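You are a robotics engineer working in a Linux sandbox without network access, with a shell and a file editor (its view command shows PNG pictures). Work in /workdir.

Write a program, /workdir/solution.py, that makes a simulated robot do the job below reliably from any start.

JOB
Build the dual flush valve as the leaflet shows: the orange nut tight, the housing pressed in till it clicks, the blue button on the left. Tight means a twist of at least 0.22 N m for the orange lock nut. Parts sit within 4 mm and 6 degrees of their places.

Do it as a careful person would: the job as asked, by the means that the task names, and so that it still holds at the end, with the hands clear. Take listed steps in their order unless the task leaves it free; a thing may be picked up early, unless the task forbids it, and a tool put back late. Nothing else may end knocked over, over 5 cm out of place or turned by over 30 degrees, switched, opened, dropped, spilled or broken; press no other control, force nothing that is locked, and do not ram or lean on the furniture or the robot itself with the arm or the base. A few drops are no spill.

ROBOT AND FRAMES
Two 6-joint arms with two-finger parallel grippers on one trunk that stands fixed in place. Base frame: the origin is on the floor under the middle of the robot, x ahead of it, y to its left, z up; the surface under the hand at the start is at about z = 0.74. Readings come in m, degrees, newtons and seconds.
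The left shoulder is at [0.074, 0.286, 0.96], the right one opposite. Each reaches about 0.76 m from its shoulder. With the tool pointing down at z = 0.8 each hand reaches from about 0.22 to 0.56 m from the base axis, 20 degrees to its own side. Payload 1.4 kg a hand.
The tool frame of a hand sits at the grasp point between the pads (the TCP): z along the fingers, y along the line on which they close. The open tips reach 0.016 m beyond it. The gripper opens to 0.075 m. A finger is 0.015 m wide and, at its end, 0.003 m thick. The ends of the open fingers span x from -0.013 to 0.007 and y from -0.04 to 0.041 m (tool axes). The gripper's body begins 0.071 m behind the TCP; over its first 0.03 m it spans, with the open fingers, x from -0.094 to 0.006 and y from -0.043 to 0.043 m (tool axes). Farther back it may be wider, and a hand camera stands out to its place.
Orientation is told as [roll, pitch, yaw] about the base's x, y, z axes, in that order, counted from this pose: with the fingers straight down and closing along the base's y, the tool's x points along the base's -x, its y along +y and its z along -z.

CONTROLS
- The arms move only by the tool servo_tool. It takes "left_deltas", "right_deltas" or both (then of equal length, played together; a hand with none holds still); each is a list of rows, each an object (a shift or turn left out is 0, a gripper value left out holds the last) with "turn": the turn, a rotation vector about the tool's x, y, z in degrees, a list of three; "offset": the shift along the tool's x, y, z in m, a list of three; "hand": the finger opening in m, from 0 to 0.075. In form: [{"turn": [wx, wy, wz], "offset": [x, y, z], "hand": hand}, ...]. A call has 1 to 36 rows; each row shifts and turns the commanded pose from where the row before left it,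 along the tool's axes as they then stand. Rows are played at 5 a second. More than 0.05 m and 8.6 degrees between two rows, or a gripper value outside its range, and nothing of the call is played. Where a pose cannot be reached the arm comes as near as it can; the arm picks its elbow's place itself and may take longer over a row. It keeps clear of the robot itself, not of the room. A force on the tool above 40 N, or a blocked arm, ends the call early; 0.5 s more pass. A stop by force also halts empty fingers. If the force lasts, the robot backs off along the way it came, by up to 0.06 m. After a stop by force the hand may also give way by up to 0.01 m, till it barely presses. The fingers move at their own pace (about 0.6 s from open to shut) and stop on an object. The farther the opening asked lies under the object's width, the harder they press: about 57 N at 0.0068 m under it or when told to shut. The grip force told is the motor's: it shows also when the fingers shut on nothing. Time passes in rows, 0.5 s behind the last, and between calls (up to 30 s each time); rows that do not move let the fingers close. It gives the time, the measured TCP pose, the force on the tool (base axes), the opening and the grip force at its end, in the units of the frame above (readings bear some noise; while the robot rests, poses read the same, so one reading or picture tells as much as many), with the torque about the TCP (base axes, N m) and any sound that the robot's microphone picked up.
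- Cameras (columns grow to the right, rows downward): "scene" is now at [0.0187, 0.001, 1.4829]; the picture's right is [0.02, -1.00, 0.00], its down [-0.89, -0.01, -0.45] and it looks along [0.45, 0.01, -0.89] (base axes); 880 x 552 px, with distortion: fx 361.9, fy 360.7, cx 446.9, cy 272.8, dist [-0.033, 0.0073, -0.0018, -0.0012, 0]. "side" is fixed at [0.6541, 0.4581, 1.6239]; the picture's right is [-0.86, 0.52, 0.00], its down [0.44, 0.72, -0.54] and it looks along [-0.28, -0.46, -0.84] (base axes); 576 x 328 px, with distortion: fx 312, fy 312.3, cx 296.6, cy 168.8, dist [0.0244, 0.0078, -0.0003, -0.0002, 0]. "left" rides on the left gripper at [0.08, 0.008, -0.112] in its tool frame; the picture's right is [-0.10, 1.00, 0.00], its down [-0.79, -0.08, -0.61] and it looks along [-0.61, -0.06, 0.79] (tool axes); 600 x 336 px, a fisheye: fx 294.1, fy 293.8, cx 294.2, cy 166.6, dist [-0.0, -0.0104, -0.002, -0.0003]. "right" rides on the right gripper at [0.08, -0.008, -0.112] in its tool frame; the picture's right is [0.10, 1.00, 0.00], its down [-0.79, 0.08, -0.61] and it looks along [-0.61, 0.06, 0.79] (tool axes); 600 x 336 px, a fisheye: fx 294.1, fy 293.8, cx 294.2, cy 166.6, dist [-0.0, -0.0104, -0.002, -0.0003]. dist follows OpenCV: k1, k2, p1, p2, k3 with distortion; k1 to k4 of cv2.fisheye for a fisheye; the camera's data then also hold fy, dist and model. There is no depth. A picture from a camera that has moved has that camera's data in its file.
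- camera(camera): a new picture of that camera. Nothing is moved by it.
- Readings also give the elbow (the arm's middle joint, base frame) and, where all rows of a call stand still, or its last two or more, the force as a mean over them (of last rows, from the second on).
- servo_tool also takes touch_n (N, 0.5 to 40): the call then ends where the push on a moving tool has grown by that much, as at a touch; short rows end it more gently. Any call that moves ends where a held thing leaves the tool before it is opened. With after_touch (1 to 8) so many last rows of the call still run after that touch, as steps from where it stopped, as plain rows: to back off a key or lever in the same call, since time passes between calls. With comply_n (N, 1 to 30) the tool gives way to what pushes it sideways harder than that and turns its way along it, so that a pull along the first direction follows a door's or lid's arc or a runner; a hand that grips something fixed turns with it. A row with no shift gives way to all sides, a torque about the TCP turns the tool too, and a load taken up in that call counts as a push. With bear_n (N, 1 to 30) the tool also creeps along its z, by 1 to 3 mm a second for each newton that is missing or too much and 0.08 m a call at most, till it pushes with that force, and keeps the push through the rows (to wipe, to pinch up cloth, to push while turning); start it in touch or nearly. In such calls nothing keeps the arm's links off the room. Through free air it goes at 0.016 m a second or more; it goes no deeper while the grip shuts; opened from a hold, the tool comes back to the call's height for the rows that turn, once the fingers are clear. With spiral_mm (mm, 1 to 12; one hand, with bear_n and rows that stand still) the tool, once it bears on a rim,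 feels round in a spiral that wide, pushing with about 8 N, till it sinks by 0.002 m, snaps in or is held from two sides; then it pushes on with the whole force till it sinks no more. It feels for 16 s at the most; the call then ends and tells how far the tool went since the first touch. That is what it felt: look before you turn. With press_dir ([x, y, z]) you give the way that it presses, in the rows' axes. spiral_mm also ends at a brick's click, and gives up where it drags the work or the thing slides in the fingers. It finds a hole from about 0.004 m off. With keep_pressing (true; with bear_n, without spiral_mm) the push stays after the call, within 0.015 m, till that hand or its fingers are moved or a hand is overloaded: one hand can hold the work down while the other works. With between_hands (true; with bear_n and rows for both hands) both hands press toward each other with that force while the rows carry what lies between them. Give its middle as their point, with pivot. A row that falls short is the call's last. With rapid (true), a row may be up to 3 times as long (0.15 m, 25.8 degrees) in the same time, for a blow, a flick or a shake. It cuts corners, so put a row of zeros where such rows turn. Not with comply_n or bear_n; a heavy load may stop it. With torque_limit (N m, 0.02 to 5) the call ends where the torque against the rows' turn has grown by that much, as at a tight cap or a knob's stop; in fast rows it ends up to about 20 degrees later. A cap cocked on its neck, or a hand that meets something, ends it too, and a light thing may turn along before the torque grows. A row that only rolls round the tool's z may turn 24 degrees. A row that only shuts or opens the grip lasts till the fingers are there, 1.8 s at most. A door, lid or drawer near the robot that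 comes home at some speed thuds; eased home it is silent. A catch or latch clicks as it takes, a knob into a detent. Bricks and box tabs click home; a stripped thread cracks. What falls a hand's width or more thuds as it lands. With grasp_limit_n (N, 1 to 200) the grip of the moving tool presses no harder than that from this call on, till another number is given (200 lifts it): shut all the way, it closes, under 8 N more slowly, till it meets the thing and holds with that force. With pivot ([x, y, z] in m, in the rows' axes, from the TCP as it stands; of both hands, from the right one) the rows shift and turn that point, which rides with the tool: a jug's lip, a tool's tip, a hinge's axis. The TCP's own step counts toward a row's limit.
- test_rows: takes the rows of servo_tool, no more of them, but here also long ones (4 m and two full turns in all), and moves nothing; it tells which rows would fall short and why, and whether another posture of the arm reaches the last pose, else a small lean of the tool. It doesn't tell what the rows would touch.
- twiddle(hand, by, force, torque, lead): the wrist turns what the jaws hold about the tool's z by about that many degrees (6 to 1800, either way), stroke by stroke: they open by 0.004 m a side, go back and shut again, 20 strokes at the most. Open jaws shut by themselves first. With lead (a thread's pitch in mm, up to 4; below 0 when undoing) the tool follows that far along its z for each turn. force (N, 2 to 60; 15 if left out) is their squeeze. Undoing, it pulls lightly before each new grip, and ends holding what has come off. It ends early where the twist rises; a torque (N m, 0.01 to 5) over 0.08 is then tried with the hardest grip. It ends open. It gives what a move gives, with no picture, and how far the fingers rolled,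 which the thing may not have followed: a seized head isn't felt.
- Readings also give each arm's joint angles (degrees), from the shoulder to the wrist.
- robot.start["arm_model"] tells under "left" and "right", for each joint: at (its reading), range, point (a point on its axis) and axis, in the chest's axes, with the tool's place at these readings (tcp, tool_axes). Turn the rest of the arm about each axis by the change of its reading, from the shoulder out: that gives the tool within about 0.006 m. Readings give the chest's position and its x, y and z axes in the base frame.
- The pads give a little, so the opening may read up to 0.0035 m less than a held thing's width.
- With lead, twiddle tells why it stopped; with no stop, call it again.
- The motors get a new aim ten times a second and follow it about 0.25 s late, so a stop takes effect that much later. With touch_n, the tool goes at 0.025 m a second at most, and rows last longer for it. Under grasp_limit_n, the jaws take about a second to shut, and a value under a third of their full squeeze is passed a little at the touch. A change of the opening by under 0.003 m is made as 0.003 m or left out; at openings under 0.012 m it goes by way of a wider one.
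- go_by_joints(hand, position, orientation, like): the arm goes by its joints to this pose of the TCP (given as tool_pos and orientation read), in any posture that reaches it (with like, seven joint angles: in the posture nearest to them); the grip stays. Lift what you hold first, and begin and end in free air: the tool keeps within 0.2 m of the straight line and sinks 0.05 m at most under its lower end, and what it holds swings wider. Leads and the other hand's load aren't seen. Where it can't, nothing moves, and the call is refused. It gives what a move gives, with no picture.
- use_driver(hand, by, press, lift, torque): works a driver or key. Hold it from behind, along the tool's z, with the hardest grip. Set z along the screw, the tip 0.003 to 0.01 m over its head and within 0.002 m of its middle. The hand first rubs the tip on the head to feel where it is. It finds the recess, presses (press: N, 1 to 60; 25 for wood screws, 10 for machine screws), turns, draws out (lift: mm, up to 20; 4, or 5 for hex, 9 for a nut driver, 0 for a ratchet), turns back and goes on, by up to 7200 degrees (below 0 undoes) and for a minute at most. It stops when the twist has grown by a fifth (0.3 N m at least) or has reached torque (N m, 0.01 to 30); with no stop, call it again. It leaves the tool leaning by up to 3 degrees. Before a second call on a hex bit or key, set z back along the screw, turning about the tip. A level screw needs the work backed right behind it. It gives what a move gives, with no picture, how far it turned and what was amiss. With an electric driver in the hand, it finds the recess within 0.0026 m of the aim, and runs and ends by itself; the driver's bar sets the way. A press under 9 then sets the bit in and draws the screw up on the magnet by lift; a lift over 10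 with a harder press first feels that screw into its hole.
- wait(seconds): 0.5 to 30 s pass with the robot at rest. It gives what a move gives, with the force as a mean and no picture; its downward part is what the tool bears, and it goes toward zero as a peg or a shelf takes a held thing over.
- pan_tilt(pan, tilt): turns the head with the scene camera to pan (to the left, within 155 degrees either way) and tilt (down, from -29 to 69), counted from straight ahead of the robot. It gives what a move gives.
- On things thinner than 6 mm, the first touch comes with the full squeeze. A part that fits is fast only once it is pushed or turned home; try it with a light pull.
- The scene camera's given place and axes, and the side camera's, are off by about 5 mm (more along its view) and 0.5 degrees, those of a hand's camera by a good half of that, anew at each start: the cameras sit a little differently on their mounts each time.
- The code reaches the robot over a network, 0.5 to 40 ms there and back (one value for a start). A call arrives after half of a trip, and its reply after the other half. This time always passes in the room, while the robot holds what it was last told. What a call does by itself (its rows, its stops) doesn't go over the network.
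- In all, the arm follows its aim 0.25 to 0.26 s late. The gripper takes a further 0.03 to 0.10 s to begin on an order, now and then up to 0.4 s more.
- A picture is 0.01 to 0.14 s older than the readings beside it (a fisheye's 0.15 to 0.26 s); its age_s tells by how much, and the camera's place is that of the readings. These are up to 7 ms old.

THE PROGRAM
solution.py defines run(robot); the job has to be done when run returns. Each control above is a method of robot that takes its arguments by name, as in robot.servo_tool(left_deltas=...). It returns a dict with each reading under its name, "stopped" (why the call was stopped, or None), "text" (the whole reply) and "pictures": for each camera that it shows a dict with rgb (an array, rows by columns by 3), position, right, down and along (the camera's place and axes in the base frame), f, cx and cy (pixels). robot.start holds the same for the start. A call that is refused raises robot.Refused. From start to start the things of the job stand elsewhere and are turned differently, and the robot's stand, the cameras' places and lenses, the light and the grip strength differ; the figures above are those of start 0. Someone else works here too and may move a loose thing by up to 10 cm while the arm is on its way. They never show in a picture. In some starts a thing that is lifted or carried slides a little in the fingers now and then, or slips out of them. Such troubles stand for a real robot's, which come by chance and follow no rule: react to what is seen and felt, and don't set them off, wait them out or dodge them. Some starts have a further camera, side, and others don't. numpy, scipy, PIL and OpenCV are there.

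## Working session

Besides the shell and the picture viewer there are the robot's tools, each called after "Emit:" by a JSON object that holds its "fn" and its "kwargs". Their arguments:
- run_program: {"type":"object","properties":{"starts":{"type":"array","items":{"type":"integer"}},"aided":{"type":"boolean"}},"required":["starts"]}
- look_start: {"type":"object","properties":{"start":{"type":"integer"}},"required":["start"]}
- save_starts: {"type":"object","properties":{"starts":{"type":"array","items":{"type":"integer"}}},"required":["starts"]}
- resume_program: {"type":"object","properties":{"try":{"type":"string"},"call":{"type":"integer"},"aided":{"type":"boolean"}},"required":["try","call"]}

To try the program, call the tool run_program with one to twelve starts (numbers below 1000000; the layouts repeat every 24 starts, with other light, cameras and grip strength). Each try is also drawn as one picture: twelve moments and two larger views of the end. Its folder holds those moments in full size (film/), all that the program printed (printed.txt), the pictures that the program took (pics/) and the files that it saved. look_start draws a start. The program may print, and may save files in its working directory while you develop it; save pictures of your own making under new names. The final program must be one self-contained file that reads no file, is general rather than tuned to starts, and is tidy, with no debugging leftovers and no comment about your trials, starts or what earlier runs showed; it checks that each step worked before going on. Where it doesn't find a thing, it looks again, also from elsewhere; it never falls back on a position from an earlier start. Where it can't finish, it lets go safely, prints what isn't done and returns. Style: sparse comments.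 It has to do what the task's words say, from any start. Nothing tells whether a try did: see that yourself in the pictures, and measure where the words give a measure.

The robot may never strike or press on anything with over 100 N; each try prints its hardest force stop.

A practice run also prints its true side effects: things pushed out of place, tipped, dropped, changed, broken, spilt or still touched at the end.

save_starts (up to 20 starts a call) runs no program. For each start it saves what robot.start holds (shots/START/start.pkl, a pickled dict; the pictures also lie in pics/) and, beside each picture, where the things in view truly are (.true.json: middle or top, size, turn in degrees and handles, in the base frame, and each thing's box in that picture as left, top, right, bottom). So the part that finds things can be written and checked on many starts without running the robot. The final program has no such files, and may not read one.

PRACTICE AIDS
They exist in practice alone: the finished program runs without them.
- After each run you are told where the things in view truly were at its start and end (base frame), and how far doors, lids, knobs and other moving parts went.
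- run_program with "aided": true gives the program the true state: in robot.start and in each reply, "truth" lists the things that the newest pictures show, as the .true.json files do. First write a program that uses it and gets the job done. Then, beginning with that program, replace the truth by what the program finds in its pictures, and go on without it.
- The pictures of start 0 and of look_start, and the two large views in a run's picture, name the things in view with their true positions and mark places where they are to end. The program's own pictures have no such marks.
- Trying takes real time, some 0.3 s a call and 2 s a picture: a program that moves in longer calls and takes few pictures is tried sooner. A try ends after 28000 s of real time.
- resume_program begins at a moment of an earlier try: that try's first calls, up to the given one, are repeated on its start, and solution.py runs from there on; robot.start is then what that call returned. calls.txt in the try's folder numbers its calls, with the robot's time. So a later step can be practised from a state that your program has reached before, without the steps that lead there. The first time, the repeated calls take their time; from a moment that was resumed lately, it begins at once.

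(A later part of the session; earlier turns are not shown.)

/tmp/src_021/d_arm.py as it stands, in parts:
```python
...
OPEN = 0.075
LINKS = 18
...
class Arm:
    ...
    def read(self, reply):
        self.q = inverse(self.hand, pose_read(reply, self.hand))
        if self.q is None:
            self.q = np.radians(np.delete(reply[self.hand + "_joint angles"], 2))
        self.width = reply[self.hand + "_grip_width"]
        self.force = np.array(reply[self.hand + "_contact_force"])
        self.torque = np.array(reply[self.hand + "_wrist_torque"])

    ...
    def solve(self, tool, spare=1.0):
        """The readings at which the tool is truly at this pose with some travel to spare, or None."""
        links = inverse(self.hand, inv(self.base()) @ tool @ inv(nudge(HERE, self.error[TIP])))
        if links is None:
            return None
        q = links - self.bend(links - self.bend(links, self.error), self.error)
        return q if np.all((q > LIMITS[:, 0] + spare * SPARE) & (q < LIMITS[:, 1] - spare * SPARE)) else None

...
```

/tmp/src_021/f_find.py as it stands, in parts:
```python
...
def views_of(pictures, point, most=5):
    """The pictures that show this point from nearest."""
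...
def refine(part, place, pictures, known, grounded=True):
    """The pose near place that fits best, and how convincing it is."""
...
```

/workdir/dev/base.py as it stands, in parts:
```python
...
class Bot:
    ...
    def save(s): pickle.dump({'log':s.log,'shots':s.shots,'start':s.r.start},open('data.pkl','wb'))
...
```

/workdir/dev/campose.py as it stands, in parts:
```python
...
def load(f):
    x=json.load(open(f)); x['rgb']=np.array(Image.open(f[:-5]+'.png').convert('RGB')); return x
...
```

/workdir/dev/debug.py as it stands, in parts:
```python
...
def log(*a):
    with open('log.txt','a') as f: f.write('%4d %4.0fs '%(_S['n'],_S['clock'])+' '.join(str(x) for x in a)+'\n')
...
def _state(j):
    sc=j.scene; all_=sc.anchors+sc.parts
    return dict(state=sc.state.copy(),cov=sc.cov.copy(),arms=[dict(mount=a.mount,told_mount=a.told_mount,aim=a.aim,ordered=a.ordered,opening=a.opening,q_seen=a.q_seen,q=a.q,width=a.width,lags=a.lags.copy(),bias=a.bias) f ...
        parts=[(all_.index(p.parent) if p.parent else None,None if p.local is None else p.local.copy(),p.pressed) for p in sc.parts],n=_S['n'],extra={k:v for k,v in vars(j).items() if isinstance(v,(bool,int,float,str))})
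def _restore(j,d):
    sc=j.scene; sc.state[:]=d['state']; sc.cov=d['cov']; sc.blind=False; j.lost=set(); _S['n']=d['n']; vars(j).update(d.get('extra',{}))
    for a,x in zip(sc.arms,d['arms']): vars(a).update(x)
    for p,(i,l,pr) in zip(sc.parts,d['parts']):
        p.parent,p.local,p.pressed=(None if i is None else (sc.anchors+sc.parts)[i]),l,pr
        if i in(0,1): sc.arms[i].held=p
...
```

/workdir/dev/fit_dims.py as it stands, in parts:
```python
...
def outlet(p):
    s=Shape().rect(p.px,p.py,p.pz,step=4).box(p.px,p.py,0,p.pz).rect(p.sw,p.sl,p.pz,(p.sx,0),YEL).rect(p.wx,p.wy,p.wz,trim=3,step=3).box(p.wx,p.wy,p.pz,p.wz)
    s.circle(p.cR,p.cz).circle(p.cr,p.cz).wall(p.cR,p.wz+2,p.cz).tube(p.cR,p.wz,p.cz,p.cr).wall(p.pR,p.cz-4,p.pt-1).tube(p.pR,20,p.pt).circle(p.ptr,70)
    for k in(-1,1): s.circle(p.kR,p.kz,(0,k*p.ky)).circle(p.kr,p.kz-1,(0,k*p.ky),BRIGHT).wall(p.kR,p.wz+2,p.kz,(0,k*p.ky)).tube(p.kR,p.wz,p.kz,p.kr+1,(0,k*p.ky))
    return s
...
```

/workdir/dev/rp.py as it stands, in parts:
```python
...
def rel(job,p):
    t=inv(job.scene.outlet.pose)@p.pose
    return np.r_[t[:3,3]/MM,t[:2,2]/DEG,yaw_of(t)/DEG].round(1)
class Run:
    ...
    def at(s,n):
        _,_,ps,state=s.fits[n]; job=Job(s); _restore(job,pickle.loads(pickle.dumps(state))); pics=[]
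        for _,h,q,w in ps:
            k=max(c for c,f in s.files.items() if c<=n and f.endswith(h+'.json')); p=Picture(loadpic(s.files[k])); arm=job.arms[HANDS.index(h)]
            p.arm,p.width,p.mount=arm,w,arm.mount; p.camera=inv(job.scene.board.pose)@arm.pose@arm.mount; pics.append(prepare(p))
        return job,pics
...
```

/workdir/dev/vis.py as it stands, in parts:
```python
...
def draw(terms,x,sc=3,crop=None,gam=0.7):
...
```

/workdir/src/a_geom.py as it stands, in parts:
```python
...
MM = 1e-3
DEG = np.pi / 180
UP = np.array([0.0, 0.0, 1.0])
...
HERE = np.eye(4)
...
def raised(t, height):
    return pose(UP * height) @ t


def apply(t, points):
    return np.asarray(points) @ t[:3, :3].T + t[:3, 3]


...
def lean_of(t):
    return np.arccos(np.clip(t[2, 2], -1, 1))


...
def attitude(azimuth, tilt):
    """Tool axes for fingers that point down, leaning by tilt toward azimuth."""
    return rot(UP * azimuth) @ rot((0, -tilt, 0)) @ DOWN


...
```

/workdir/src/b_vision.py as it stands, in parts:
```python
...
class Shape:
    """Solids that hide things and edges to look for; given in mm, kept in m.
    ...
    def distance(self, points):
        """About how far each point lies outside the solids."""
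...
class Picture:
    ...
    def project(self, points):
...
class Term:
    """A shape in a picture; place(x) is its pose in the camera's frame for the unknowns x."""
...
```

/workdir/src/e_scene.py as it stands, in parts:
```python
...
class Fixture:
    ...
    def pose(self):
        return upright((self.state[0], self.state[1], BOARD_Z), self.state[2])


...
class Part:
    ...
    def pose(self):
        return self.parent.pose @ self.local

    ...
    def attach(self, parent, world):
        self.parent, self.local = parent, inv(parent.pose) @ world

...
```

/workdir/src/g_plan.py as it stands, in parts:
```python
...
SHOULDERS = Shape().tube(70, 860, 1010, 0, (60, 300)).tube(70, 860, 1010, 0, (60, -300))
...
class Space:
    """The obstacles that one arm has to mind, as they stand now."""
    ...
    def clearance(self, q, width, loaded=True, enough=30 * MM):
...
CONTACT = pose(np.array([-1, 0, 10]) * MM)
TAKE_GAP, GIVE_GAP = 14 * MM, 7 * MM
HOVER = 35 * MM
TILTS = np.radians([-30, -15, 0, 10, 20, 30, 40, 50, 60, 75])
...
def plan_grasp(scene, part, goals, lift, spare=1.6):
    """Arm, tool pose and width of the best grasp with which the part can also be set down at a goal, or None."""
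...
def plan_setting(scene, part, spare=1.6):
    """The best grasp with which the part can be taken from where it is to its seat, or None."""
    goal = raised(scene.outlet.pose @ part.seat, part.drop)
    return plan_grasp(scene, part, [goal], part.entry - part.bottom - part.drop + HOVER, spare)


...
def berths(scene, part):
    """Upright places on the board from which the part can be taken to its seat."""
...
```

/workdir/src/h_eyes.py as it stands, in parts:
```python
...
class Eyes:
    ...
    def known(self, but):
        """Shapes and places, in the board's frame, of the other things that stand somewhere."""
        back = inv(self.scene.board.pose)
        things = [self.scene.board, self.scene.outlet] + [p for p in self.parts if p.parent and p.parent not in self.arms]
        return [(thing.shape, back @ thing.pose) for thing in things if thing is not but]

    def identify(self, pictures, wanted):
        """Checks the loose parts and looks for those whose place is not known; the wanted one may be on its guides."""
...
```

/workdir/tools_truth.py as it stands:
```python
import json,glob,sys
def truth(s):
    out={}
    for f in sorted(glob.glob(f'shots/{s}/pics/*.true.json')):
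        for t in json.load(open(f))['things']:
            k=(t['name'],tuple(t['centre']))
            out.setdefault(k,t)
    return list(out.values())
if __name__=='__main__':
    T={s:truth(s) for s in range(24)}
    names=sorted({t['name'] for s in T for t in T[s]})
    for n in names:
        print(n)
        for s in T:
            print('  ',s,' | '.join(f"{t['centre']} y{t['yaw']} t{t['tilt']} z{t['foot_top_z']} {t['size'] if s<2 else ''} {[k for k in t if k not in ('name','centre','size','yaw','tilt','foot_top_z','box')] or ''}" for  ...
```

```bash
cd /workdir; cat dev/rp.py; cat src/f_find.py; ls runs | tail -12
```

```text
"""Offline replay: Run('021_start11').at(51) -> job, pictures (state after that fit)."""
exec(open('/workdir/dev/vis.py').read())
from PIL import Image
_src=open('/workdir/dev/debug.py').read(); _S={}
exec(_src[_src.index('def _state(j)'):_src.index('def _check(')])
def loadpic(f):
    x=json.load(open(f)); x['rgb']=np.array(Image.open(f[:-5]+'.png').convert('RGB')); return x
def rel(job,p):
    t=inv(job.scene.outlet.pose)@p.pose
    return np.r_[t[:3,3]/MM,t[:2,2]/DEG,yaw_of(t)/DEG].round(1)
class Run:
    start=pickle.load(open('/workdir/shots/0/start.pkl','rb'))
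    def __init__(s,name):
        s.d='/workdir/runs/'+name; s.rec=pickle.load(open(s.d+'/rec.pkl','rb'))
        calls=[int(l.split()[0]) for l in open(s.d+'/calls.txt') if 'camera' in l]
        files=sorted((f for f in glob.glob(s.d+'/pics/*.json') if '/000_' not in f and 'true' not in f),key=lambda f:int(f.split('/')[-1].split('_')[0]))
        s.files=dict(zip(calls,files)); s.fits={r[1]:r for r in s.rec if r[0]=='fit' and r[2]}
    def at(s,n):
        _,_,ps,state=s.fits[n]; job=Job(s); _restore(job,pickle.loads(pickle.dumps(state))); pics=[]
        for _,h,q,w in ps:
            k=max(c for c,f in s.files.items() if c<=n and f.endswith(h+'.json')); p=Picture(loadpic(s.files[k])); arm=job.arms[HANDS.index(h)]
            p.arm,p.width,p.mount=arm,w,arm.mount; p.camera=inv(job.scene.board.pose)@arm.pose@arm.mount; pics.append(prepare(p))
        return job,pics
    def cmds(s,a,b):
        for r in s.rec:
            if r[0]=='cmd' and a<=r[1]<=b: print(r[1],r[2][0],'aim',(r[3]/DEG).round(1),'q',(r[4]/DEG).round(1),'F',r[5],'w %.1f'%(r[7]/MM))
def show(fit,thing,pic,w=120,h=100,sc=5,dots=True):
    ts=[t for t in fit.terms if t.picture is pic and t.thing is thing]; t=ts[0]
    u,v=pic.project(apply(t.place(fit.x),t.shape.middle))
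    if not dots: t=Term(pic,t.shape,lambda x:pose((0,0,-1))); ts=[t]
    return draw(ts,fit.x,sc,(u,v,w,h))[::-1,::-1]
# ---------------------------------------------------------------- finding loose parts

TILE = 40 * MM
TILES = [np.array([x, y, 0]) * TILE for x in np.arange(-6, 5) + 0.25 for y in np.arange(-13, 14)]
SPOTS = np.array([(x, y, 0) for x in np.arange(-4.5, 5) for y in np.arange(-4.5, 5)]) * TILE / 10
BOARD_MIDDLE, BOARD_HALF = np.array([MAT_X, 0]) * MM, np.array([0.150, 0.390])


def ground(points):
    """The height of table, board or outlet plate under these points, in the board's frame."""
    on_board, on_plate = (np.abs(points[..., :2] - BOARD_MIDDLE) < BOARD_HALF), np.abs(points[..., :2]) < (0.055, 0.075)
    return np.where(on_board.all(-1), STRIP[2] * MM * on_plate.all(-1), TABLE_Z - BOARD_Z)


def resting(shape, turn, spots):
    """The spots raised so that the shape, turned so, stands on the ground there."""
    skin = shape.skin @ turn.T
    skin = skin[skin[:, 2] < skin[:, 2].min() + 10 * MM]
    return spots + UP * ((ground(spots[:, None] + skin) - skin[:, 2]).max(1) - spots[:, 2])[:, None]


def tints(picture):
    """Masks of the colours that parts have, judged against the mat."""
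    mat = np.array([(x, y, 0) for x in np.arange(-0.14, 0.11, 0.02) for y in np.arange(-0.36, 0.37, 0.02)])
    pixels = picture.project(apply(inv(picture.camera), mat))
    seen = picture.colours(pixels)[picture.shows(pixels, picture.clear)]
    level = np.percentile(seen, 40, axis=0) + 1 if len(seen) > 20 else np.array([46.0, 42.0, 38.0])
    rgb = picture.rgb * (level.mean() / level) + 6
    r, g, b = np.moveaxis(rgb, 2, 0)
    grey = rgb.min(2) > 0.74 * rgb.max(2)
    return {"red": (r > 2.2 * g) & (r > 2.2 * b), "orange": (r > 1.4 * g) & (r > 2.3 * b) & (g > 1.3 * b),
            "green": (g > 1.3 * r) & (g > 1.3 * b), "blue": (b > 1.5 * r) & (b > 1.25 * g),
            "grey": grey, "pale": grey & (g > 1.7 * level.mean())}


def edge_maps(picture):
    """For eight directions, how much more of an edge than usual runs near each pixel."""
    dx, dy = (cv2.Sobel(picture.rgb, cv2.CV_32F, *order) / 8 for order in ((1, 0), (0, 1)))
    floor, whole = 2.5 + 0.03 * picture.rgb.mean(2), np.sqrt((dx ** 2 + dy ** 2).sum(2))
    v, u = np.indices(whole.shape, np.float32)
    maps = []
    for c, s in zip(np.cos(np.arange(8) * np.pi / 8).tolist(), np.sin(np.arange(8) * np.pi / 8).tolist()):
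        size = np.linalg.norm(c * dx + s * dy, axis=2)
        beside = np.maximum(*(cv2.remap(size, u + k * c, v + k * s, cv2.INTER_LINEAR) for k in (-1, 1)))
        edge = np.maximum(size - floor, 0) / (size + floor) * (size >= beside) * (size > 0.9 * whole)
        edge = cv2.GaussianBlur(cv2.dilate(np.sqrt(edge), np.ones((3, 3), np.uint8)), (0, 0), 0.8)
        maps.append((edge - 0.7 * cv2.blur(edge, (25, 25)) - 0.1) * picture.clear)
    return np.array(maps, np.float16)


def prepare(picture):
    """Marks what the picture shows beside its own gripper, and in which colours."""
    v, u = np.mgrid[1:picture.free.shape[0]:3, 1:picture.free.shape[1]:3]
    far = apply(picture.mount, picture.rays(np.c_[u.ravel(), v.ravel()]))
    hidden = gripper_solid(round(picture.width / MM)).hides(picture.mount[:3, 3], far, 2 * MM).reshape(u.shape)
    picture.clear = picture.free * (1 - cv2.resize(hidden.astype(np.uint8), picture.free.shape[::-1]))
    picture.tints = {name: cv2.dilate(mask.astype(np.uint8), np.ones((2, 2), np.uint8)) * picture.clear
                     for name, mask in tints(picture).items()}
    return picture


@lru_cache(None)
def template(shape, direction):
    """Some of the shape's edge points, and as many a little farther along, as seen from that direction."""
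    eye = shape.middle + 0.35 * unit(np.array(direction, float))
    rows = shape.outline(eye)
    rows = rows[~shape.hides(eye, rows[:, :3], -0.25 * MM)]
    rows = rows[np.linspace(0, len(rows) - 1, min(len(rows), 80)).astype(int)]
    return np.vstack([rows[:, :3], rows[:, :3] + 1e-4 * rows[:, 3:6], shape.core]), len(rows)


def pixel_index(picture, pixels):
    height, width = picture.free.shape
    return np.clip(pixels[..., 1] + 0.5, 0, height - 1).astype(int), np.clip(pixels[..., 0] + 0.5, 0, width - 1).astype(int)


def tint_share(part, pictures, place):
    """The share of the part's material that has its colour, if it stands at this place."""
    hits = seen = 0
    for picture in pictures:
        index = pixel_index(picture, picture.project(apply(inv(picture.camera) @ place, part.shape.core)))
        hits, seen = hits + picture.tints[part.tint][index].sum(), seen + picture.clear[index].sum()
    return hits / (seen + 1)


def trust(fit, part):
    """How well edges and colour show the part where the fit has laid it."""
    hits = seen = 1
    for term in fit.terms:
        if term.thing is part:
            pixels, keep = term.in_view(part.shape.core, fit.x)
            mask = term.picture.tints["grey" if part.tint == "pale" else part.tint]
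            hits, seen = hits + mask[pixel_index(term.picture, pixels[keep])].sum(), seen + keep.sum()
    return fit.backing(part) * (0.3 + 0.7 * hits / seen) * min(fit.count(part) / 30, 1)


def views_of(pictures, point, most=5):
    """The pictures that show this point from nearest."""
    views = []
    for picture in pictures:
        seen = apply(inv(picture.camera), point)
        if np.linalg.norm(seen) < 0.55 and picture.shows(picture.project(seen), picture.clear):
            views.append((np.linalg.norm(seen), len(views), picture))
    return [view[2] for view in sorted(views)[:most]]


def attitudes(part, tile, rests):
    """The ways in which the part may lie on this tile."""
    beyond = np.abs(tile[:2] - BOARD_MIDDLE) - BOARD_HALF
    edge = np.eye(3)[beyond.argmax()] * np.sign(tile[beyond.argmax()])
    leans = [0, 11, 22] if abs(beyond.max()) < 0.6 * TILE + 15 * MM else [0]
    for rest in map(rot, np.radians(rests)):
        if part.symmetry == ROUND and abs(rest[2, 2]) > 0.99:
            yaws = [0]
        else:
            period = 2 * np.pi / (part.symmetry if abs(rest[2, 2]) > 0.99 else 1)
            yaws = np.linspace(0, period, int(period * part.shape.radius / (7 * MM)) + 1, endpoint=False)
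        for yaw, lean in product(yaws, leans):
            yield rot(np.cross(UP, edge) * lean * DEG) @ rot(UP * yaw) @ rest


def scan(part, tile, turn, views):
    """The spot on a tile at which the part, turned so, matches best."""
    spots = resting(part.shape, turn, tile + SPOTS - turn @ part.shape.middle)
    base, score = pose(spots.mean(0), turn), 0
    for picture in views:
        seen = inv(picture.camera) @ base
        points, n = template(part.shape, tuple(np.rint(5 * unit(inv(seen)[:3, 3] - part.shape.middle))))
        pixels = picture.project(apply(seen, points))
        along = pixels[n:2 * n] - pixels[:n]
        bins = np.rint(np.arctan2(along[:, 0], -along[:, 1]) * 8 / np.pi).astype(int) % 8
        middles = picture.project(apply(inv(picture.camera), np.vstack([base[:3, 3], spots]) + turn @ part.shape.middle))
        shifts = (middles[1:] - middles[0])[:, None]
        score += picture.edges[(bins, *pixel_index(picture, pixels[:n] + shifts))].mean(1, dtype=float)
        index = pixel_index(picture, pixels[2 * n:] + shifts)
        score += 0.3 * (picture.tints[part.tint][index] - 0.8 * picture.clear[index]).mean(1)
    return score.max() / (len(views) + 1), pose(spots[score.argmax()], turn)


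def refine(part, place, pictures, known, grounded=True):
    """The pose near place that fits best, and how convincing it is."""
    def seen(i, at):
        return lambda x: inv(views[i].camera @ pose(x[6 + 3 * i:][:3])) @ at(x)

    def here(x):
        return nudge(place, x[:6])

    views = views_of(pictures, apply(place, part.shape.middle))
    if not views:
        return 0.0, place
    terms = [Term(picture, part.shape, seen(i, here), [(s, seen(i, lambda x, t=t: t), MM) for s, t in known],
                  picture.clear, thing=part) for i, picture in enumerate(views)]
    sizes = spread(place @ pose(part.shape.middle), (3, 3, 3, 5, 5, 5), place[:3, 3])
    fit = Fit(terms, block_diag(sizes, np.eye(3 * len(views)) * 0.8 * MM), 50)
    found = here(fit.x)
    afloat = grounded * abs(resting(part.shape, found[:3, :3], found[None, :3, 3])[0, 2] - found[2, 3])
    weight = fit.count(part) / (fit.count(part) + 40) / (1 + (afloat / (12 * MM)) ** 2)
    return fit.backing(part) * tint_share(part, views, found) * weight, found


def overlaps(shape, place, known):
    core = apply(place, shape.core)
    return any((other.distance(apply(inv(at), core)) < 0).mean() > 0.15 for other, at in known)


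def search(part, pictures, known, rests, tiles=TILES):
    """The part's most convincing place in the board's frame; known lists the shapes and places of other things."""
    for picture in pictures:
        if picture.edges is None:
            picture.edges = edge_maps(picture)
    guesses = []
    for tile in tiles:
        views = views_of(pictures, tile + 10 * MM * UP, 4)
        column = (tile + 1.5 * SPOTS)[:, None] + np.outer(np.linspace(-6, 22, 5) * MM, UP)
        votes = [p.tints[part.tint][pixel_index(p, p.project(apply(inv(p.camera), column)))] for p in views]
        if views and (np.mean(votes, axis=0) > 0.6).sum() > 5:
            guesses += [scan(part, tile, turn, views) for turn in attitudes(part, tile, rests)]
    tried, results = [], [(0.0, None)]
    for _, place in sorted(guesses, key=lambda guess: -guess[0])[:200]:
        ends = apply(place, part.shape.middle + np.outer([-1, 1], part.shape.middle * UP))
        if all(np.abs(ends - other).max() > 9 * MM for other in tried) and not overlaps(part.shape, place, known):
            tried.append(ends)
            results.append(refine(part, place, pictures, known))
            if len(tried) == 6:
                break
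    return max(results, key=lambda result: result[0])
020_start1
020_start12
020_start4
020_start9
021_start0
021_start11
021_start13
021_start17
021_start18
021_start3
021_start5
021_start7
```

```bash
cd /workdir; for s in 0 3 5 7 11 13 17 18; do echo "== $s"; grep -n -m3 "SURVEY\|CHECKPOINT" runs/021_start$s/log.txt | tr '\n' ' '; echo; grep -m1 "    button housing \[" runs/021_start$s/log.txt | cut -c1-200; done
cat > dev/t5.py <<'EOF'
"""Identify from the first survey of recorded runs, then plan every part."""
exec(open('/workdir/dev/rp.py').read())
def desc(plan): 
    if plan is None: return 'NONE'
    arm,tool,w=plan; return f"{arm.hand[0]} t{np.arccos(-tool[2,2])/DEG:.0f}"
for name in sys.argv[1:]:
    R=Run(name); L=open(R.d+'/log.txt').read().split('\n')
    end=int([l for l in L if 'search' in l][0].split()[0])
    ns=[n for n in R.fits if n<=end]; pics=[]
    for n in ns: job,p=R.at(n); pics+=p
    sc=job.scene; t0=time.time(); job.identify(pics,None); print(name,len(pics),'%.0fs'%(time.time()-t0))
    for p in sc.parts:
        if not p.parent: print('  ',p.name,'NOT FOUND'); continue
        s=refine(p,p.local,pics,job.known(p))[0]
        plan=plan_setting(sc,p); d=desc(plan)
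        if not plan:
            plan=plan_setting(sc,p,1.0); d+='>'+desc(plan)
        if not plan:
            b=list(islice(berths(sc,p),8)); plan=plan_grasp(sc,p,b,HOVER,1.0); d+='>%d berths '%len(b)+desc(plan)
        if s<0.4 or 'NONE' in d or 'hous' in p.name or lean_of(p.pose)>.01: print('  ',p.name,'%.2f'%s,rel(job,p),d,flush=True)
        p.attach(sc.outlet,sc.outlet.pose@p.seat)
EOF
(OMP_NUM_THREADS=1 timeout 560 python dev/t5.py 021_start{0,3,5,7} > /tmp/a.txt 2>&1 &  OMP_NUM_THREADS=1 timeout 560 python dev/t5.py 021_start{11,13,17,18} > /tmp/b.txt 2>&1; wait); cat /tmp/a.txt /tmp/b.txt
```

```text
== 0
7:  10   20s SURVEY 47:  36   88s CHECKPOINT 95:  65  177s CHECKPOINT 
  36   88s     button housing [ -73.7 -194.1    0.     0.     0.   112. ] true mid [ -74. -192.   12.] tilt 0 yaw 22.0 err [ 0.3 -2.1 -0. ]
== 3
7:  10   20s SURVEY 46:  36   85s CHECKPOINT 105:  88  189s CHECKPOINT 
  36   85s     button housing [-145.5 -104.4    0.     0.     0.   139.4] true mid [-145. -105.   12.] tilt 0 yaw 50.0 err [-0.5  0.6 -0. ]
== 5
7:  10   18s SURVEY 46:  36   90s CHECKPOINT 130:  99  207s CHECKPOINT 
  36   90s     button housing [-184.7 -226.7   -9.     0.     0.   174.5] true mid [-184. -227.    3.] tilt 3 yaw -96.0 err [-0.7  0.3 -0. ]
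== 7
7:  10   19s SURVEY 46:  36   92s CHECKPOINT 136:  99  213s CHECKPOINT 
  36   92s     button housing [-147.4 -246.4    0.     0.     0.    68. ] true mid [-147. -246.   12.] tilt 0 yaw -22.0 err [-0.4 -0.4 -0. ]
== 11
7:  10   20s SURVEY 46:  36   88s CHECKPOINT 81:  59  161s CHECKPOINT 
  36   88s     button housing [ -69.4 -183.6    0.     0.     0.    86.1] true mid [ -69. -183.   12.] tilt 0 yaw -4.0 err [-0.4 -0.6 -0. ]
== 13
7:  10   20s SURVEY 47:  36   86s CHECKPOINT 123: 101  211s CHECKPOINT 
  36   86s     button housing [-177.4 -378.3   28.9  -50.8   -0.1  -92. ] true mid [-187. -193.    5.] tilt 28 yaw -104.0 err [  -1.1 -185.3   18.3]
== 17
7:  10   18s SURVEY 47:  36   89s CHECKPOINT 101:  89  201s CHECKPOINT 
  36   89s     button housing [-155.5 -202.3    0.     0.     0.   101.8] true mid [-155. -202.   12.] tilt 0 yaw 12.0 err [-0.5 -0.3 -0. ]
== 18
7:  10   19s SURVEY 46:  36   88s CHECKPOINT 82:  61  171s CHECKPOINT 
  36   88s     button housing [-151.3 -226.8    0.     0.     0.    72.7] true mid [-150. -226.   12.] tilt 0 yaw 162.0 err [-1.3 -0.8 -0. ]
021_start0 12 21s
   green float 0.38 [134.  326.3  -0.4  32.1   2.7   0.7] l t29
   right leg 0.40 [  65.2 -300.7    0.     0.     0.     0.1] r t10
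   button housing 0.48 [ -74.2 -193.2    0.     0.     0.   112.1] r t10
   green button 0.39 [ 146.1 -237.5   -9.     0.     0.    37.6] r t20
021_start3 12 21s
   green float 0.31 [-181.3  318.6   -3.2  -17.1    0.1    0. ] NONE>NONE>8 berths NONE
   button housing 0.55 [-145.1 -104.9    0.     0.     0.   139.7] l t20
021_start5 11 23s
   right leg 0.38 [  65.3 -301.1    0.     0.     0.    -0. ] r t30
   bridge 0.37 [ 122.8 -345.9    0.     0.     0.    12.9] NONE>r t50
   button housing 0.52 [-183.7 -226.8   -9.     0.     0.   174.5] l t20
021_start7 12 32s
   right leg 0.39 [  64.2 -300.6    0.     0.     0.     0. ] r t40
   bridge 0.44 [  53.7 -396.9    0.    -0.2   -8.4   26.6] r t53
   button housing 0.54 [-147.3 -246.2    0.     0.     0.    67.6] l t20
   blue button 0.45 [ 111.5 -106.2    0.     0.     0.    60.5] NONE>r t60
021_start11 12 25s
   overflow tube 0.34 [146.  298.1  -9.    0.    0.    0.1] l t20
   bridge 0.66 [ -89.7 -288.4    0.     0.     0.   108. ] NONE>r t21
   button housing 0.49 [ -69.5 -183.4    0.     0.     0.    85.8] l t10
021_start13 12 57s
   overflow tube 0.35 [-166.2  298.5    0.     0.     0.     0.2] l t0
   orange nut 0.48 [ 50.5 392.1   0.   -0.3  17.8   0.1] l t19
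   button housing 0.41 [-171.9 -379.4   16.3  -50.6   -0.1  179.1] NONE>NONE>8 berths NONE
021_start17 12 60s
   overflow tube 0.41 [-37.  403.5   3.8   2.6  57.2  87.2] NONE>NONE>8 berths NONE
   cage 0.54 [-183.9  160.6   -3.4  -13.4   -0.1    0.1] r t29
   button housing 0.57 [-155.2 -202.3    0.     0.     0.   101.9] l t50
   green button 0.36 [ 124.6 -241.1    0.     0.     0.    15.3] r t40
021_start18 12 29s
   right leg 0.40 [  64.2 -300.3    0.     0.     0.     0. ] r t30
   bridge 0.47 [  78.  -394.5   -2.2   -0.3  -15.9   99.3] r t55
   button housing 0.52 [-150.5 -226.7    0.     0.     0.    72. ] l t10
```

```bash
cd /workdir; cat > /tmp/v1.py <<'EOF'
exec(open('/workdir/dev/rp.py').read())
from tools_truth import truth
def survey(name):
    R=Run(name); L=open(R.d+'/log.txt').read().split('\n')
    end=int([l for l in L if 'search' in l][0].split()[0]); pics=[]
    for n in [n for n in R.fits if n<=end]: job,p=R.at(n); pics+=p
    return job,pics
def crops(pics,pt,w=130,h=110,sc=3,most=4):
    out=[]
    for p in views_of(pics,pt,most):
        u,v=p.project(apply(inv(p.camera),pt)); t=Term(p,Shape(),lambda x:HERE); t.sample=lambda x:False
        out.append(draw([t],None,sc,(u,v,w,h))[::-1,::-1])
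    return out
EOF
cat > /tmp/v2.py <<'EOF'
exec(open('/tmp/v1.py').read())
ims=[]
job,pics=survey('021_start13')
ims+=crops(pics,np.array([-.172,-.379,.01]),most=3); ims+=crops(pics,np.array([-.187,-.193,.005]),most=3)
job,pics=survey('021_start17'); ims+=crops(pics,np.array([-.037,.42,.0]),most=3)
job,pics=survey('021_start3'); ims+=crops(pics,np.array([-.181,.318,.0]),most=3)
while len(ims)%4: ims.append(ims[0]*0)
Image.fromarray(np.vstack([np.hstack(ims[i:i+4]) for i in range(0,len(ims),4)])).save('/workdir/view/a.png')
for s,n in((13,'housing'),(17,'tube'),(3,'green valve')): print([t for t in truth(s) if n in t['name']])
EOF
python /tmp/v2.py
```

```text
[{'name': 'button housing', 'centre': [0.223, -0.163, 0.754], 'size': [0.06, 0.034, 0.024], 'yaw': -104.0, 'tilt': 28, 'foot_top_z': [0.736, 0.773], 'box': [85, 34, 128, 71]}]
[{'name': 'overflow tube', 'centre': [0.475, 0.372, 0.752], 'size': [0.028, 0.027, 0.08], 'yaw': 168.0, 'tilt': 93, 'foot_top_z': [0.732, 0.771], 'box': [249, 156, 306, 180]}]
[{'name': 'green valve float', 'centre': [0.226, 0.298, 0.755], 'size': [0.035, 0.033, 0.02], 'yaw': 117.0, 'tilt': 18, 'foot_top_z': [0.738, 0.772], 'box': [433, -7, 469, 28]}]
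```

View /workdir/view/a.png

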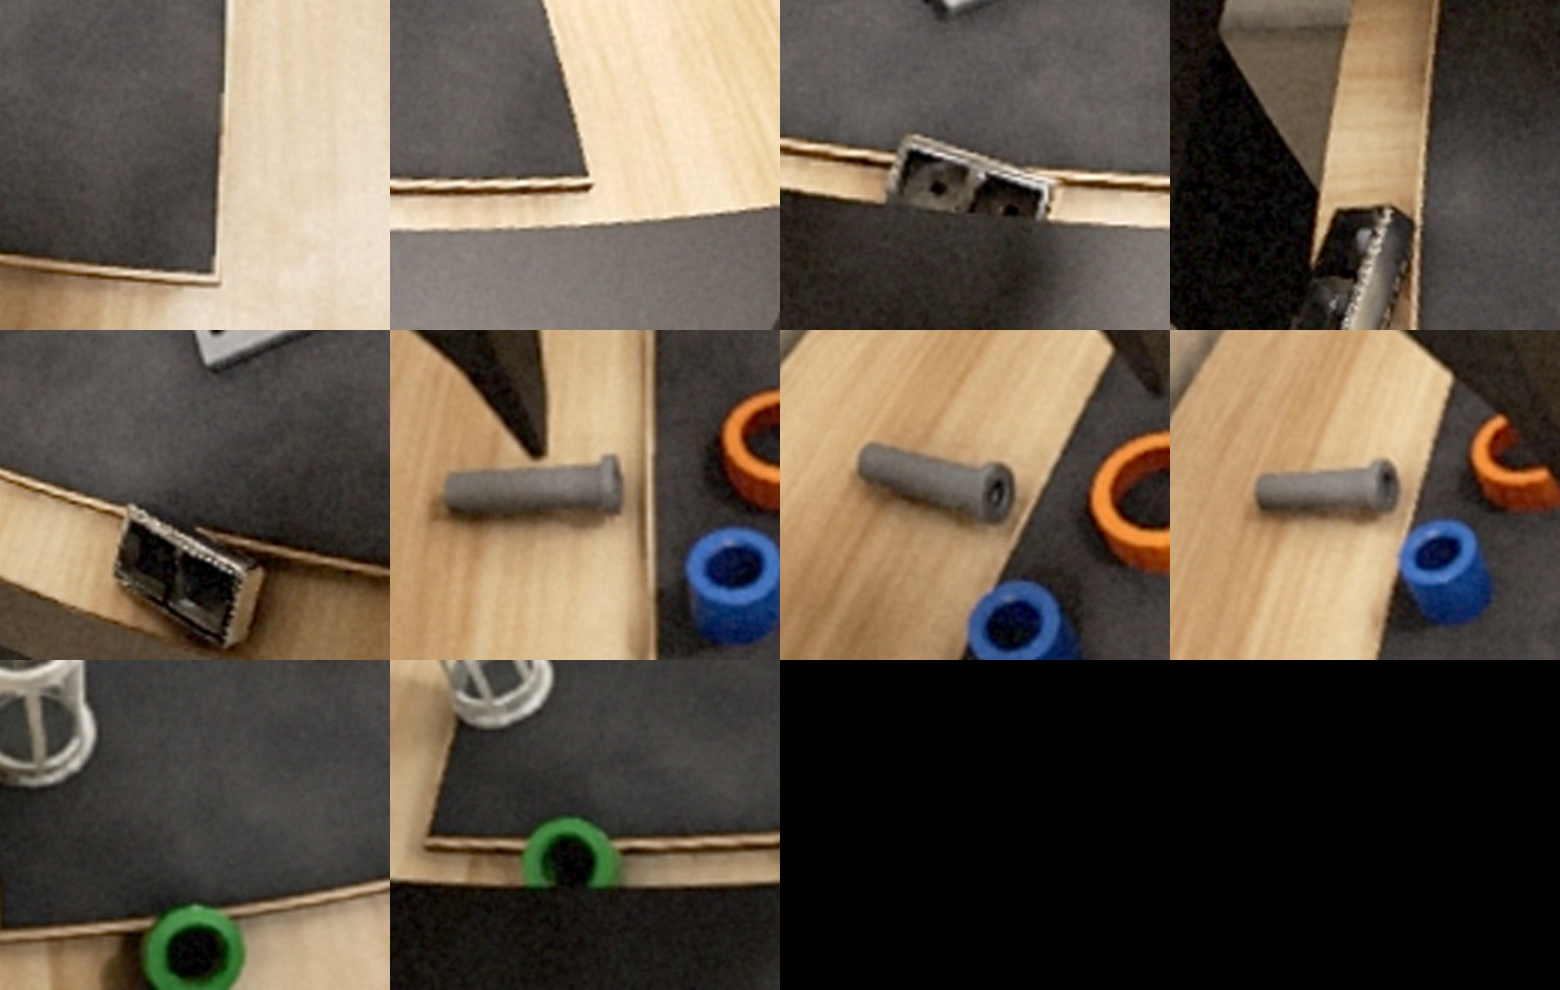

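```bash
cd /workdir; cat > /tmp/v3.py <<'EOF'
exec(open('/tmp/v1.py').read())
def table(name,idx,place=None,spare=1.0):
    job,pics=survey(name); sc=job.scene
    job.identify(pics,None) if not os.path.exists('/tmp/id_%s.pkl'%name) else _restore(job,pickle.load(open('/tmp/id_%s.pkl'%name,'rb')))
    pickle.dump(_state(job),open('/tmp/id_%s.pkl'%name,'wb'))
    for p in sc.parts[:idx]: p.attach(sc.outlet,sc.outlet.pose@p.seat)
    part=sc.parts[idx]; print(name,part.name,part.pose[:3,3].round(3),part.pose[:3,2].round(2))
    for arm in sc.arms[:1]:
        space=Space(sc,arm,False,{part:None})
        for (h,w,azs) in part.grips:
          print('grip',h,'az',list(azs)[::1])
          for tilt in TILTS:
            row=''
            for a in azs:
                tool=part.pose@pose(UP*h*MM,attitude(a*DEG,tilt))@inv(CONTACT)
                q=arm.solve(tool,spare)
                if q is None: row+='   .'; continue
                top=apply(part.pose,part.shape.skin)[:,2].max()
                up=arm.solve(raised(tool,max(50*MM,top-tool[2,3]+35*MM)),spare)
                row+='%3.0f%s'%(min(space.clearance(q,x,False)/MM for x in (w*MM,w*MM+TAKE_GAP)),' ' if up is not None else '^')
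            print('%4.0f'%(tilt/DEG),row)
    return job
import os
if __name__=='__main__':
    table('021_start3',2); table('021_start17',1)
EOF
python /tmp/v3.py; grep -n "TROUBLE\|PICK" runs/021_start3/log.txt | head -12 | cut -c1-160;  grep -n "TROUBLE\|PICK" runs/021_start17/log.txt | head -12 | cut -c1-160
```

```text
021_start3 green float [0.23 0.3  0.75] [-0.3   0.    0.95]
grip 14 az [0, 15, 30, 45, 60, 75, 90, 105, 120, 135, 150, 165, 180, 195, 210, 225, 240, 255, 270, 285, 300, 315, 330, 345]
 -30 -12 -12 -12 -11  -0 -10 -42 -66    .   .   .   .   .   .   .   .   .-66 -43 -11  -0  -1  -1  -0 
 -15 -20 -20 -19 -17 -14 -17    .   .   .   .   .   .   .   .   .   .   .   .   .-17 -14 -17 -19 -20 
   0    .   .   .   .   .   .   .   .   .   .   .   .   .   .   .   .   .   .   .   .   .   .   .   .
  10    .   .   .   .   .   .   .   .   .   .   .   .   .   .   .   .   .   .   .   .   .   .   .   .
  20    .   .   .   .   .   .   .   .   .   .   .   .   .   .   .   .   .   .   .   .   .   .   .   .
  30    .   .   .   .   .   .   .   .   .   .   .   .   .   .   .   .   .   .   .   .   .   .   .   .
  40    .   .   .   .   .   .   .   .   .   .   .   .   .   .   .   .   .   .   .   .   .   .   .   .
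  50    .   .   .   .   .   .   .   .   .   .   .   .   .   .   .   .   .   .   .   .   .   .   .   .
  60    .   .   .   .   .   .   .   .   .   .   .   .   .   .   .   .   .   .   .   .   .   .   .   .
  75    .   .   .   .   .   .   .   .   .   .   .   .   .   .   .   .   .   .   .   .   .   .   .   .
021_start17 overflow tube [0.47 0.33 0.75] [ 0.05  1.   -0.04]
grip 55 az [0, 15, 30, 45, 60, 75, 90, 105, 120, 135, 150, 165, 180, 195, 210, 225, 240, 255, 270, 285, 300, 315, 330, 345]
 -30    .   .   .   .   .   .   .   .   .   .   .   .   .   .   .   .   .   .   .   .   .   .   .   .
 -15    .   .   .   .   .   .   .   .   .   .   .   .   .   .   .   .   .   .   .   .   .   .   .   .
   0    .   .   .   .   .   .   .   .   .   .   .   .   .   .   .   .   .   .   .   .   .   .   .   .
  10    .   .   .   .   .   .   .   .   .   .   .   .   .   .   .   .   .   .   .   .   .   .   .   .
  20    .   .   .   .   .   .   .   .   .   .   .   .   .   .   .   .   .   .   .   .   .   .   .   .
  30    .   .   .   .   .   .   .   .   .   .   .   .   .   .   .   .   .   .   .   .   .   .   .   .
  40    .   .   .   .   .   .   .   .   .   .   .   .   .   .   .   .   .   .   .-111 -111 -110 -109    .
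  50    .   .   .   .   .   .   .   .   .   .   .   .   .   .   .   .   .   .   .-90 -96 -97 -95 -93 
  60 -70    .   .   .   .   .   .   .   .   .   .   .   .   .   .   .   .   .   .-66 -74 -76 -75 -73 
  75 -31    .   .   .   .   .   .   .   .   .   .   .   .   .   .   .   .   .   .-31 -33 -36 -36 -34 
grip 68 az [0, 15, 30, 45, 60, 75, 90, 105, 120, 135, 150, 165, 180, 195, 210, 225, 240, 255, 270, 285, 300, 315, 330, 345]
 -30    .   .   .   .   .   .   .   .   .   .   .   .   .   .   .   .   .   .   .   .   .   .   .   .
 -15    .   .   .   .   .   .   .   .   .   .   .   .   .   .   .   .   .   .   .   .   .   .   .   .
   0    .   .   .   .   .   .   .   .   .   .   .   .   .   .   .   .   .   .   .   .   .   .   .   .
  10    .   .   .   .   .   .   .   .   .   .   .   .   .   .   .   .   .   .   .   .   .   .   .   .
  20    .   .   .   .   .   .   .   .   .   .   .   .   .   .   .   .   .   .   .   .   .   .   .   .
  30    .   .   .   .   .   .   .   .   .   .   .   .   .   .   .   .   .   .   .   .   .   .   .   .
  40    .   .   .   .   .   .   .   .   .   .   .   .   .   .   .   .   .   .   .-125 -125 -124 -122    .
  50    .   .   .   .   .   .   .   .   .   .   .   .   .   .   .   .   .   .   .-105 -110 -110 -109 -106 
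  60 -83    .   .   .   .   .   .   .   .   .   .   .   .   .   .   .   .   .   .-80 -88 -90 -89 -87 
  75 -45    .   .   .   .   .   .   .   .   .   .   .   .   .   .   .   .   .   .-39 -47 -50 -50 -48 
49:  36   85s PICK red seal right [[0.26 0.14 0.77] az 75 t 10] 0.0240
102:  87  185s TROUBLE the way is out of reach
167: 138  256s PICK overflow tube right [[ 0.52 -0.17  0.83] az 15 t 10] 0.0200
232: 182  327s PICK green float right [[0.23 0.29 0.77] az 136 t 47] 0.0350
237: 185  340s TROUBLE it is not where it was
277: 230  462s PICK green float right [[0.23 0.29 0.77] az 136 t 48] 0.0350
282: 233  475s TROUBLE it is not where it was
322: 278  600s PICK green float right [[0.23 0.29 0.77] az 136 t 47] 0.0350
327: 281  612s TROUBLE it is not where it was
367: 326  731s PICK green float right [[0.23 0.29 0.77] az 136 t 47] 0.0350
372: 329  744s TROUBLE it is not where it was
412: 374  866s PICK green float right [[0.23 0.29 0.77] az 136 t 48] 0.0350
50:  36   89s PICK red seal right [[ 0.41 -0.15  0.77] az 30 t 10] 0.0240
98:  88  197s TROUBLE the way is out of reach
215: 200  337s TROUBLE it does not go in
234: 211  369s PICK red seal right [[ 0.38 -0.15  0.77] az 30 t 10] 0.0240
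257: 228  403s TROUBLE the way is out of reach
277: 240  435s PICK red seal right [[ 0.38 -0.15  0.77] az 30 t 10] 0.0240
336: 285  505s TROUBLE the right arm was held up: stopped in row 3 (right hand): the force on the tool passed its limit at 40 N (the readings are from after the
392: 310  535s PICK overflow tube left [[0.48 0.39 0.76] az 87 t -33] 0.0200
398: 314  556s TROUBLE the left arm was held up: stopped in row 34 (left hand): the arm was blocked; the commanded pose is now the measured one
405: 315  558s PICK overflow tube left [[0.48 0.39 0.76] az 87 t -33] 0.0200
409: 317  561s TROUBLE the left arm was held up: stopped in row 4 (left hand): the arm was blocked; the commanded pose is now the measured one
416: 318  562s PICK overflow tube left [[0.48 0.39 0.76] az 87 t -33] 0.0200
```

```bash
cd /workdir; cat > /tmp/v4.py <<'EOF'
exec(open('/tmp/v1.py').read())
import os
def why(space,q,w):
    balls=space.arm.balls(q,w); names='BO'+'p'*(len(space.solids)-5)+'RWL'
    d=[((s.distance(apply(b,balls[:,:3]))-balls[:,3]).min(),n) for (s,b,m),n in zip(space.solids,names)]
    d.append(((SHOULDERS.distance(balls[:-LINKS,:3])-balls[:-LINKS,3]).min(),'S'))
    return min(d)
def table(name,idx,arms,tilts,spare=1.0,place=None):
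    job,pics=survey(name); sc=job.scene
    job.identify(pics,None) if not os.path.exists('/tmp/id_%s.pkl'%name) else _restore(job,pickle.load(open('/tmp/id_%s.pkl'%name,'rb')))
    pickle.dump(_state(job),open('/tmp/id_%s.pkl'%name,'wb'))
    for p in sc.parts[:idx]: p.attach(sc.outlet,sc.outlet.pose@p.seat)
    part=sc.parts[idx]
    if place is not None: part.local=place
    print(name,part.name,part.pose[:3,3].round(3),part.pose[:3,2].round(2))
    for arm in [sc.arms[i] for i in arms]:
        space=Space(sc,arm,False,{part:None})
        for (h,w,azs) in part.grips[:2 if len(part.grips[0][2])<5 else 1]:
          print(arm.hand,'grip',h,w)
          for tilt in np.radians(tilts):
            row=''
            for a in azs:
                tool=part.pose@pose(UP*h*MM,attitude(a*DEG,tilt))@inv(CONTACT)
                q=arm.solve(tool,spare)
                if q is None: continue
                top=apply(part.pose,part.shape.skin)[:,2].max()
                up=arm.solve(raised(tool,max(50*MM,top-tool[2,3]+35*MM)),spare)
                d,n=min(why(space,q,x) for x in (w*MM,min(OPEN,w*MM+TAKE_GAP)))
                if d>-.02: row+=' %d:%.0f%s%s'%(a,d/MM,n,'' if up is not None else '^')
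            if row: print('%4.0f'%(tilt/DEG),row)
    return job
if __name__=='__main__':
    table('021_start3',2,(0,1),range(-75,91,15)); table('021_start17',1,(0,1),range(-135,136,15))
EOF
python /tmp/v4.py
```

```text
021_start3 green float [0.23 0.3  0.75] [-0.3   0.    0.95]
left grip 14 35
 -60  0:-12p 45:-16R 315:-16R 330:-9R 345:-7B
 -45  0:-12p 45:-12p 60:-5p 75:-6R 285:-6R 300:-6B 315:2B 330:8B 345:2p
 -30  0:-12p 15:-12p 30:-12p 45:-11p 60:-0R 75:-10R 285:-11R 300:-0R 315:-1R 330:-1R 345:-0R
 -15  0:-20R 15:-20R 30:-19R 45:-17R 60:-14R 75:-17R 285:-17R 300:-14R 315:-17R 330:-19R 345:-20R
right grip 14 35
 -60  315:-16R
 -45  315:2B
  60  120:-14R 135:-2R
021_start17 overflow tube [0.47 0.33 0.75] [ 0.05  1.   -0.04]
left grip 55 20
-135  165:-15R 180:-12p 195:-15R
-120  120:-19p 135:-14p 150:-13p 165:-11p 180:-3p 195:-3p
-105  120:-14p 135:-13p 150:-5R 165:-1R 180:4R 195:-1R
 -90  120:-10R 135:-8R 150:-5R 165:-1R 180:4R 195:-1R
 -75  120:-11R 135:-10R 150:-8W 165:-8W 180:-7W 195:-5W^
  90  0:4R 15:-0R^ 300:-10R 315:-8R 330:-5R 345:-0R
 105  0:3R 15:-2R 300:-11R 315:-9R 330:-6R 345:-2R
 120  0:1R 15:-3R 300:-11R 315:-10R 330:-7R 345:-3R
 135  0:1R 15:-4R 300:-12R 315:-11R 330:-8R 345:-4R
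right grip 55 20
```

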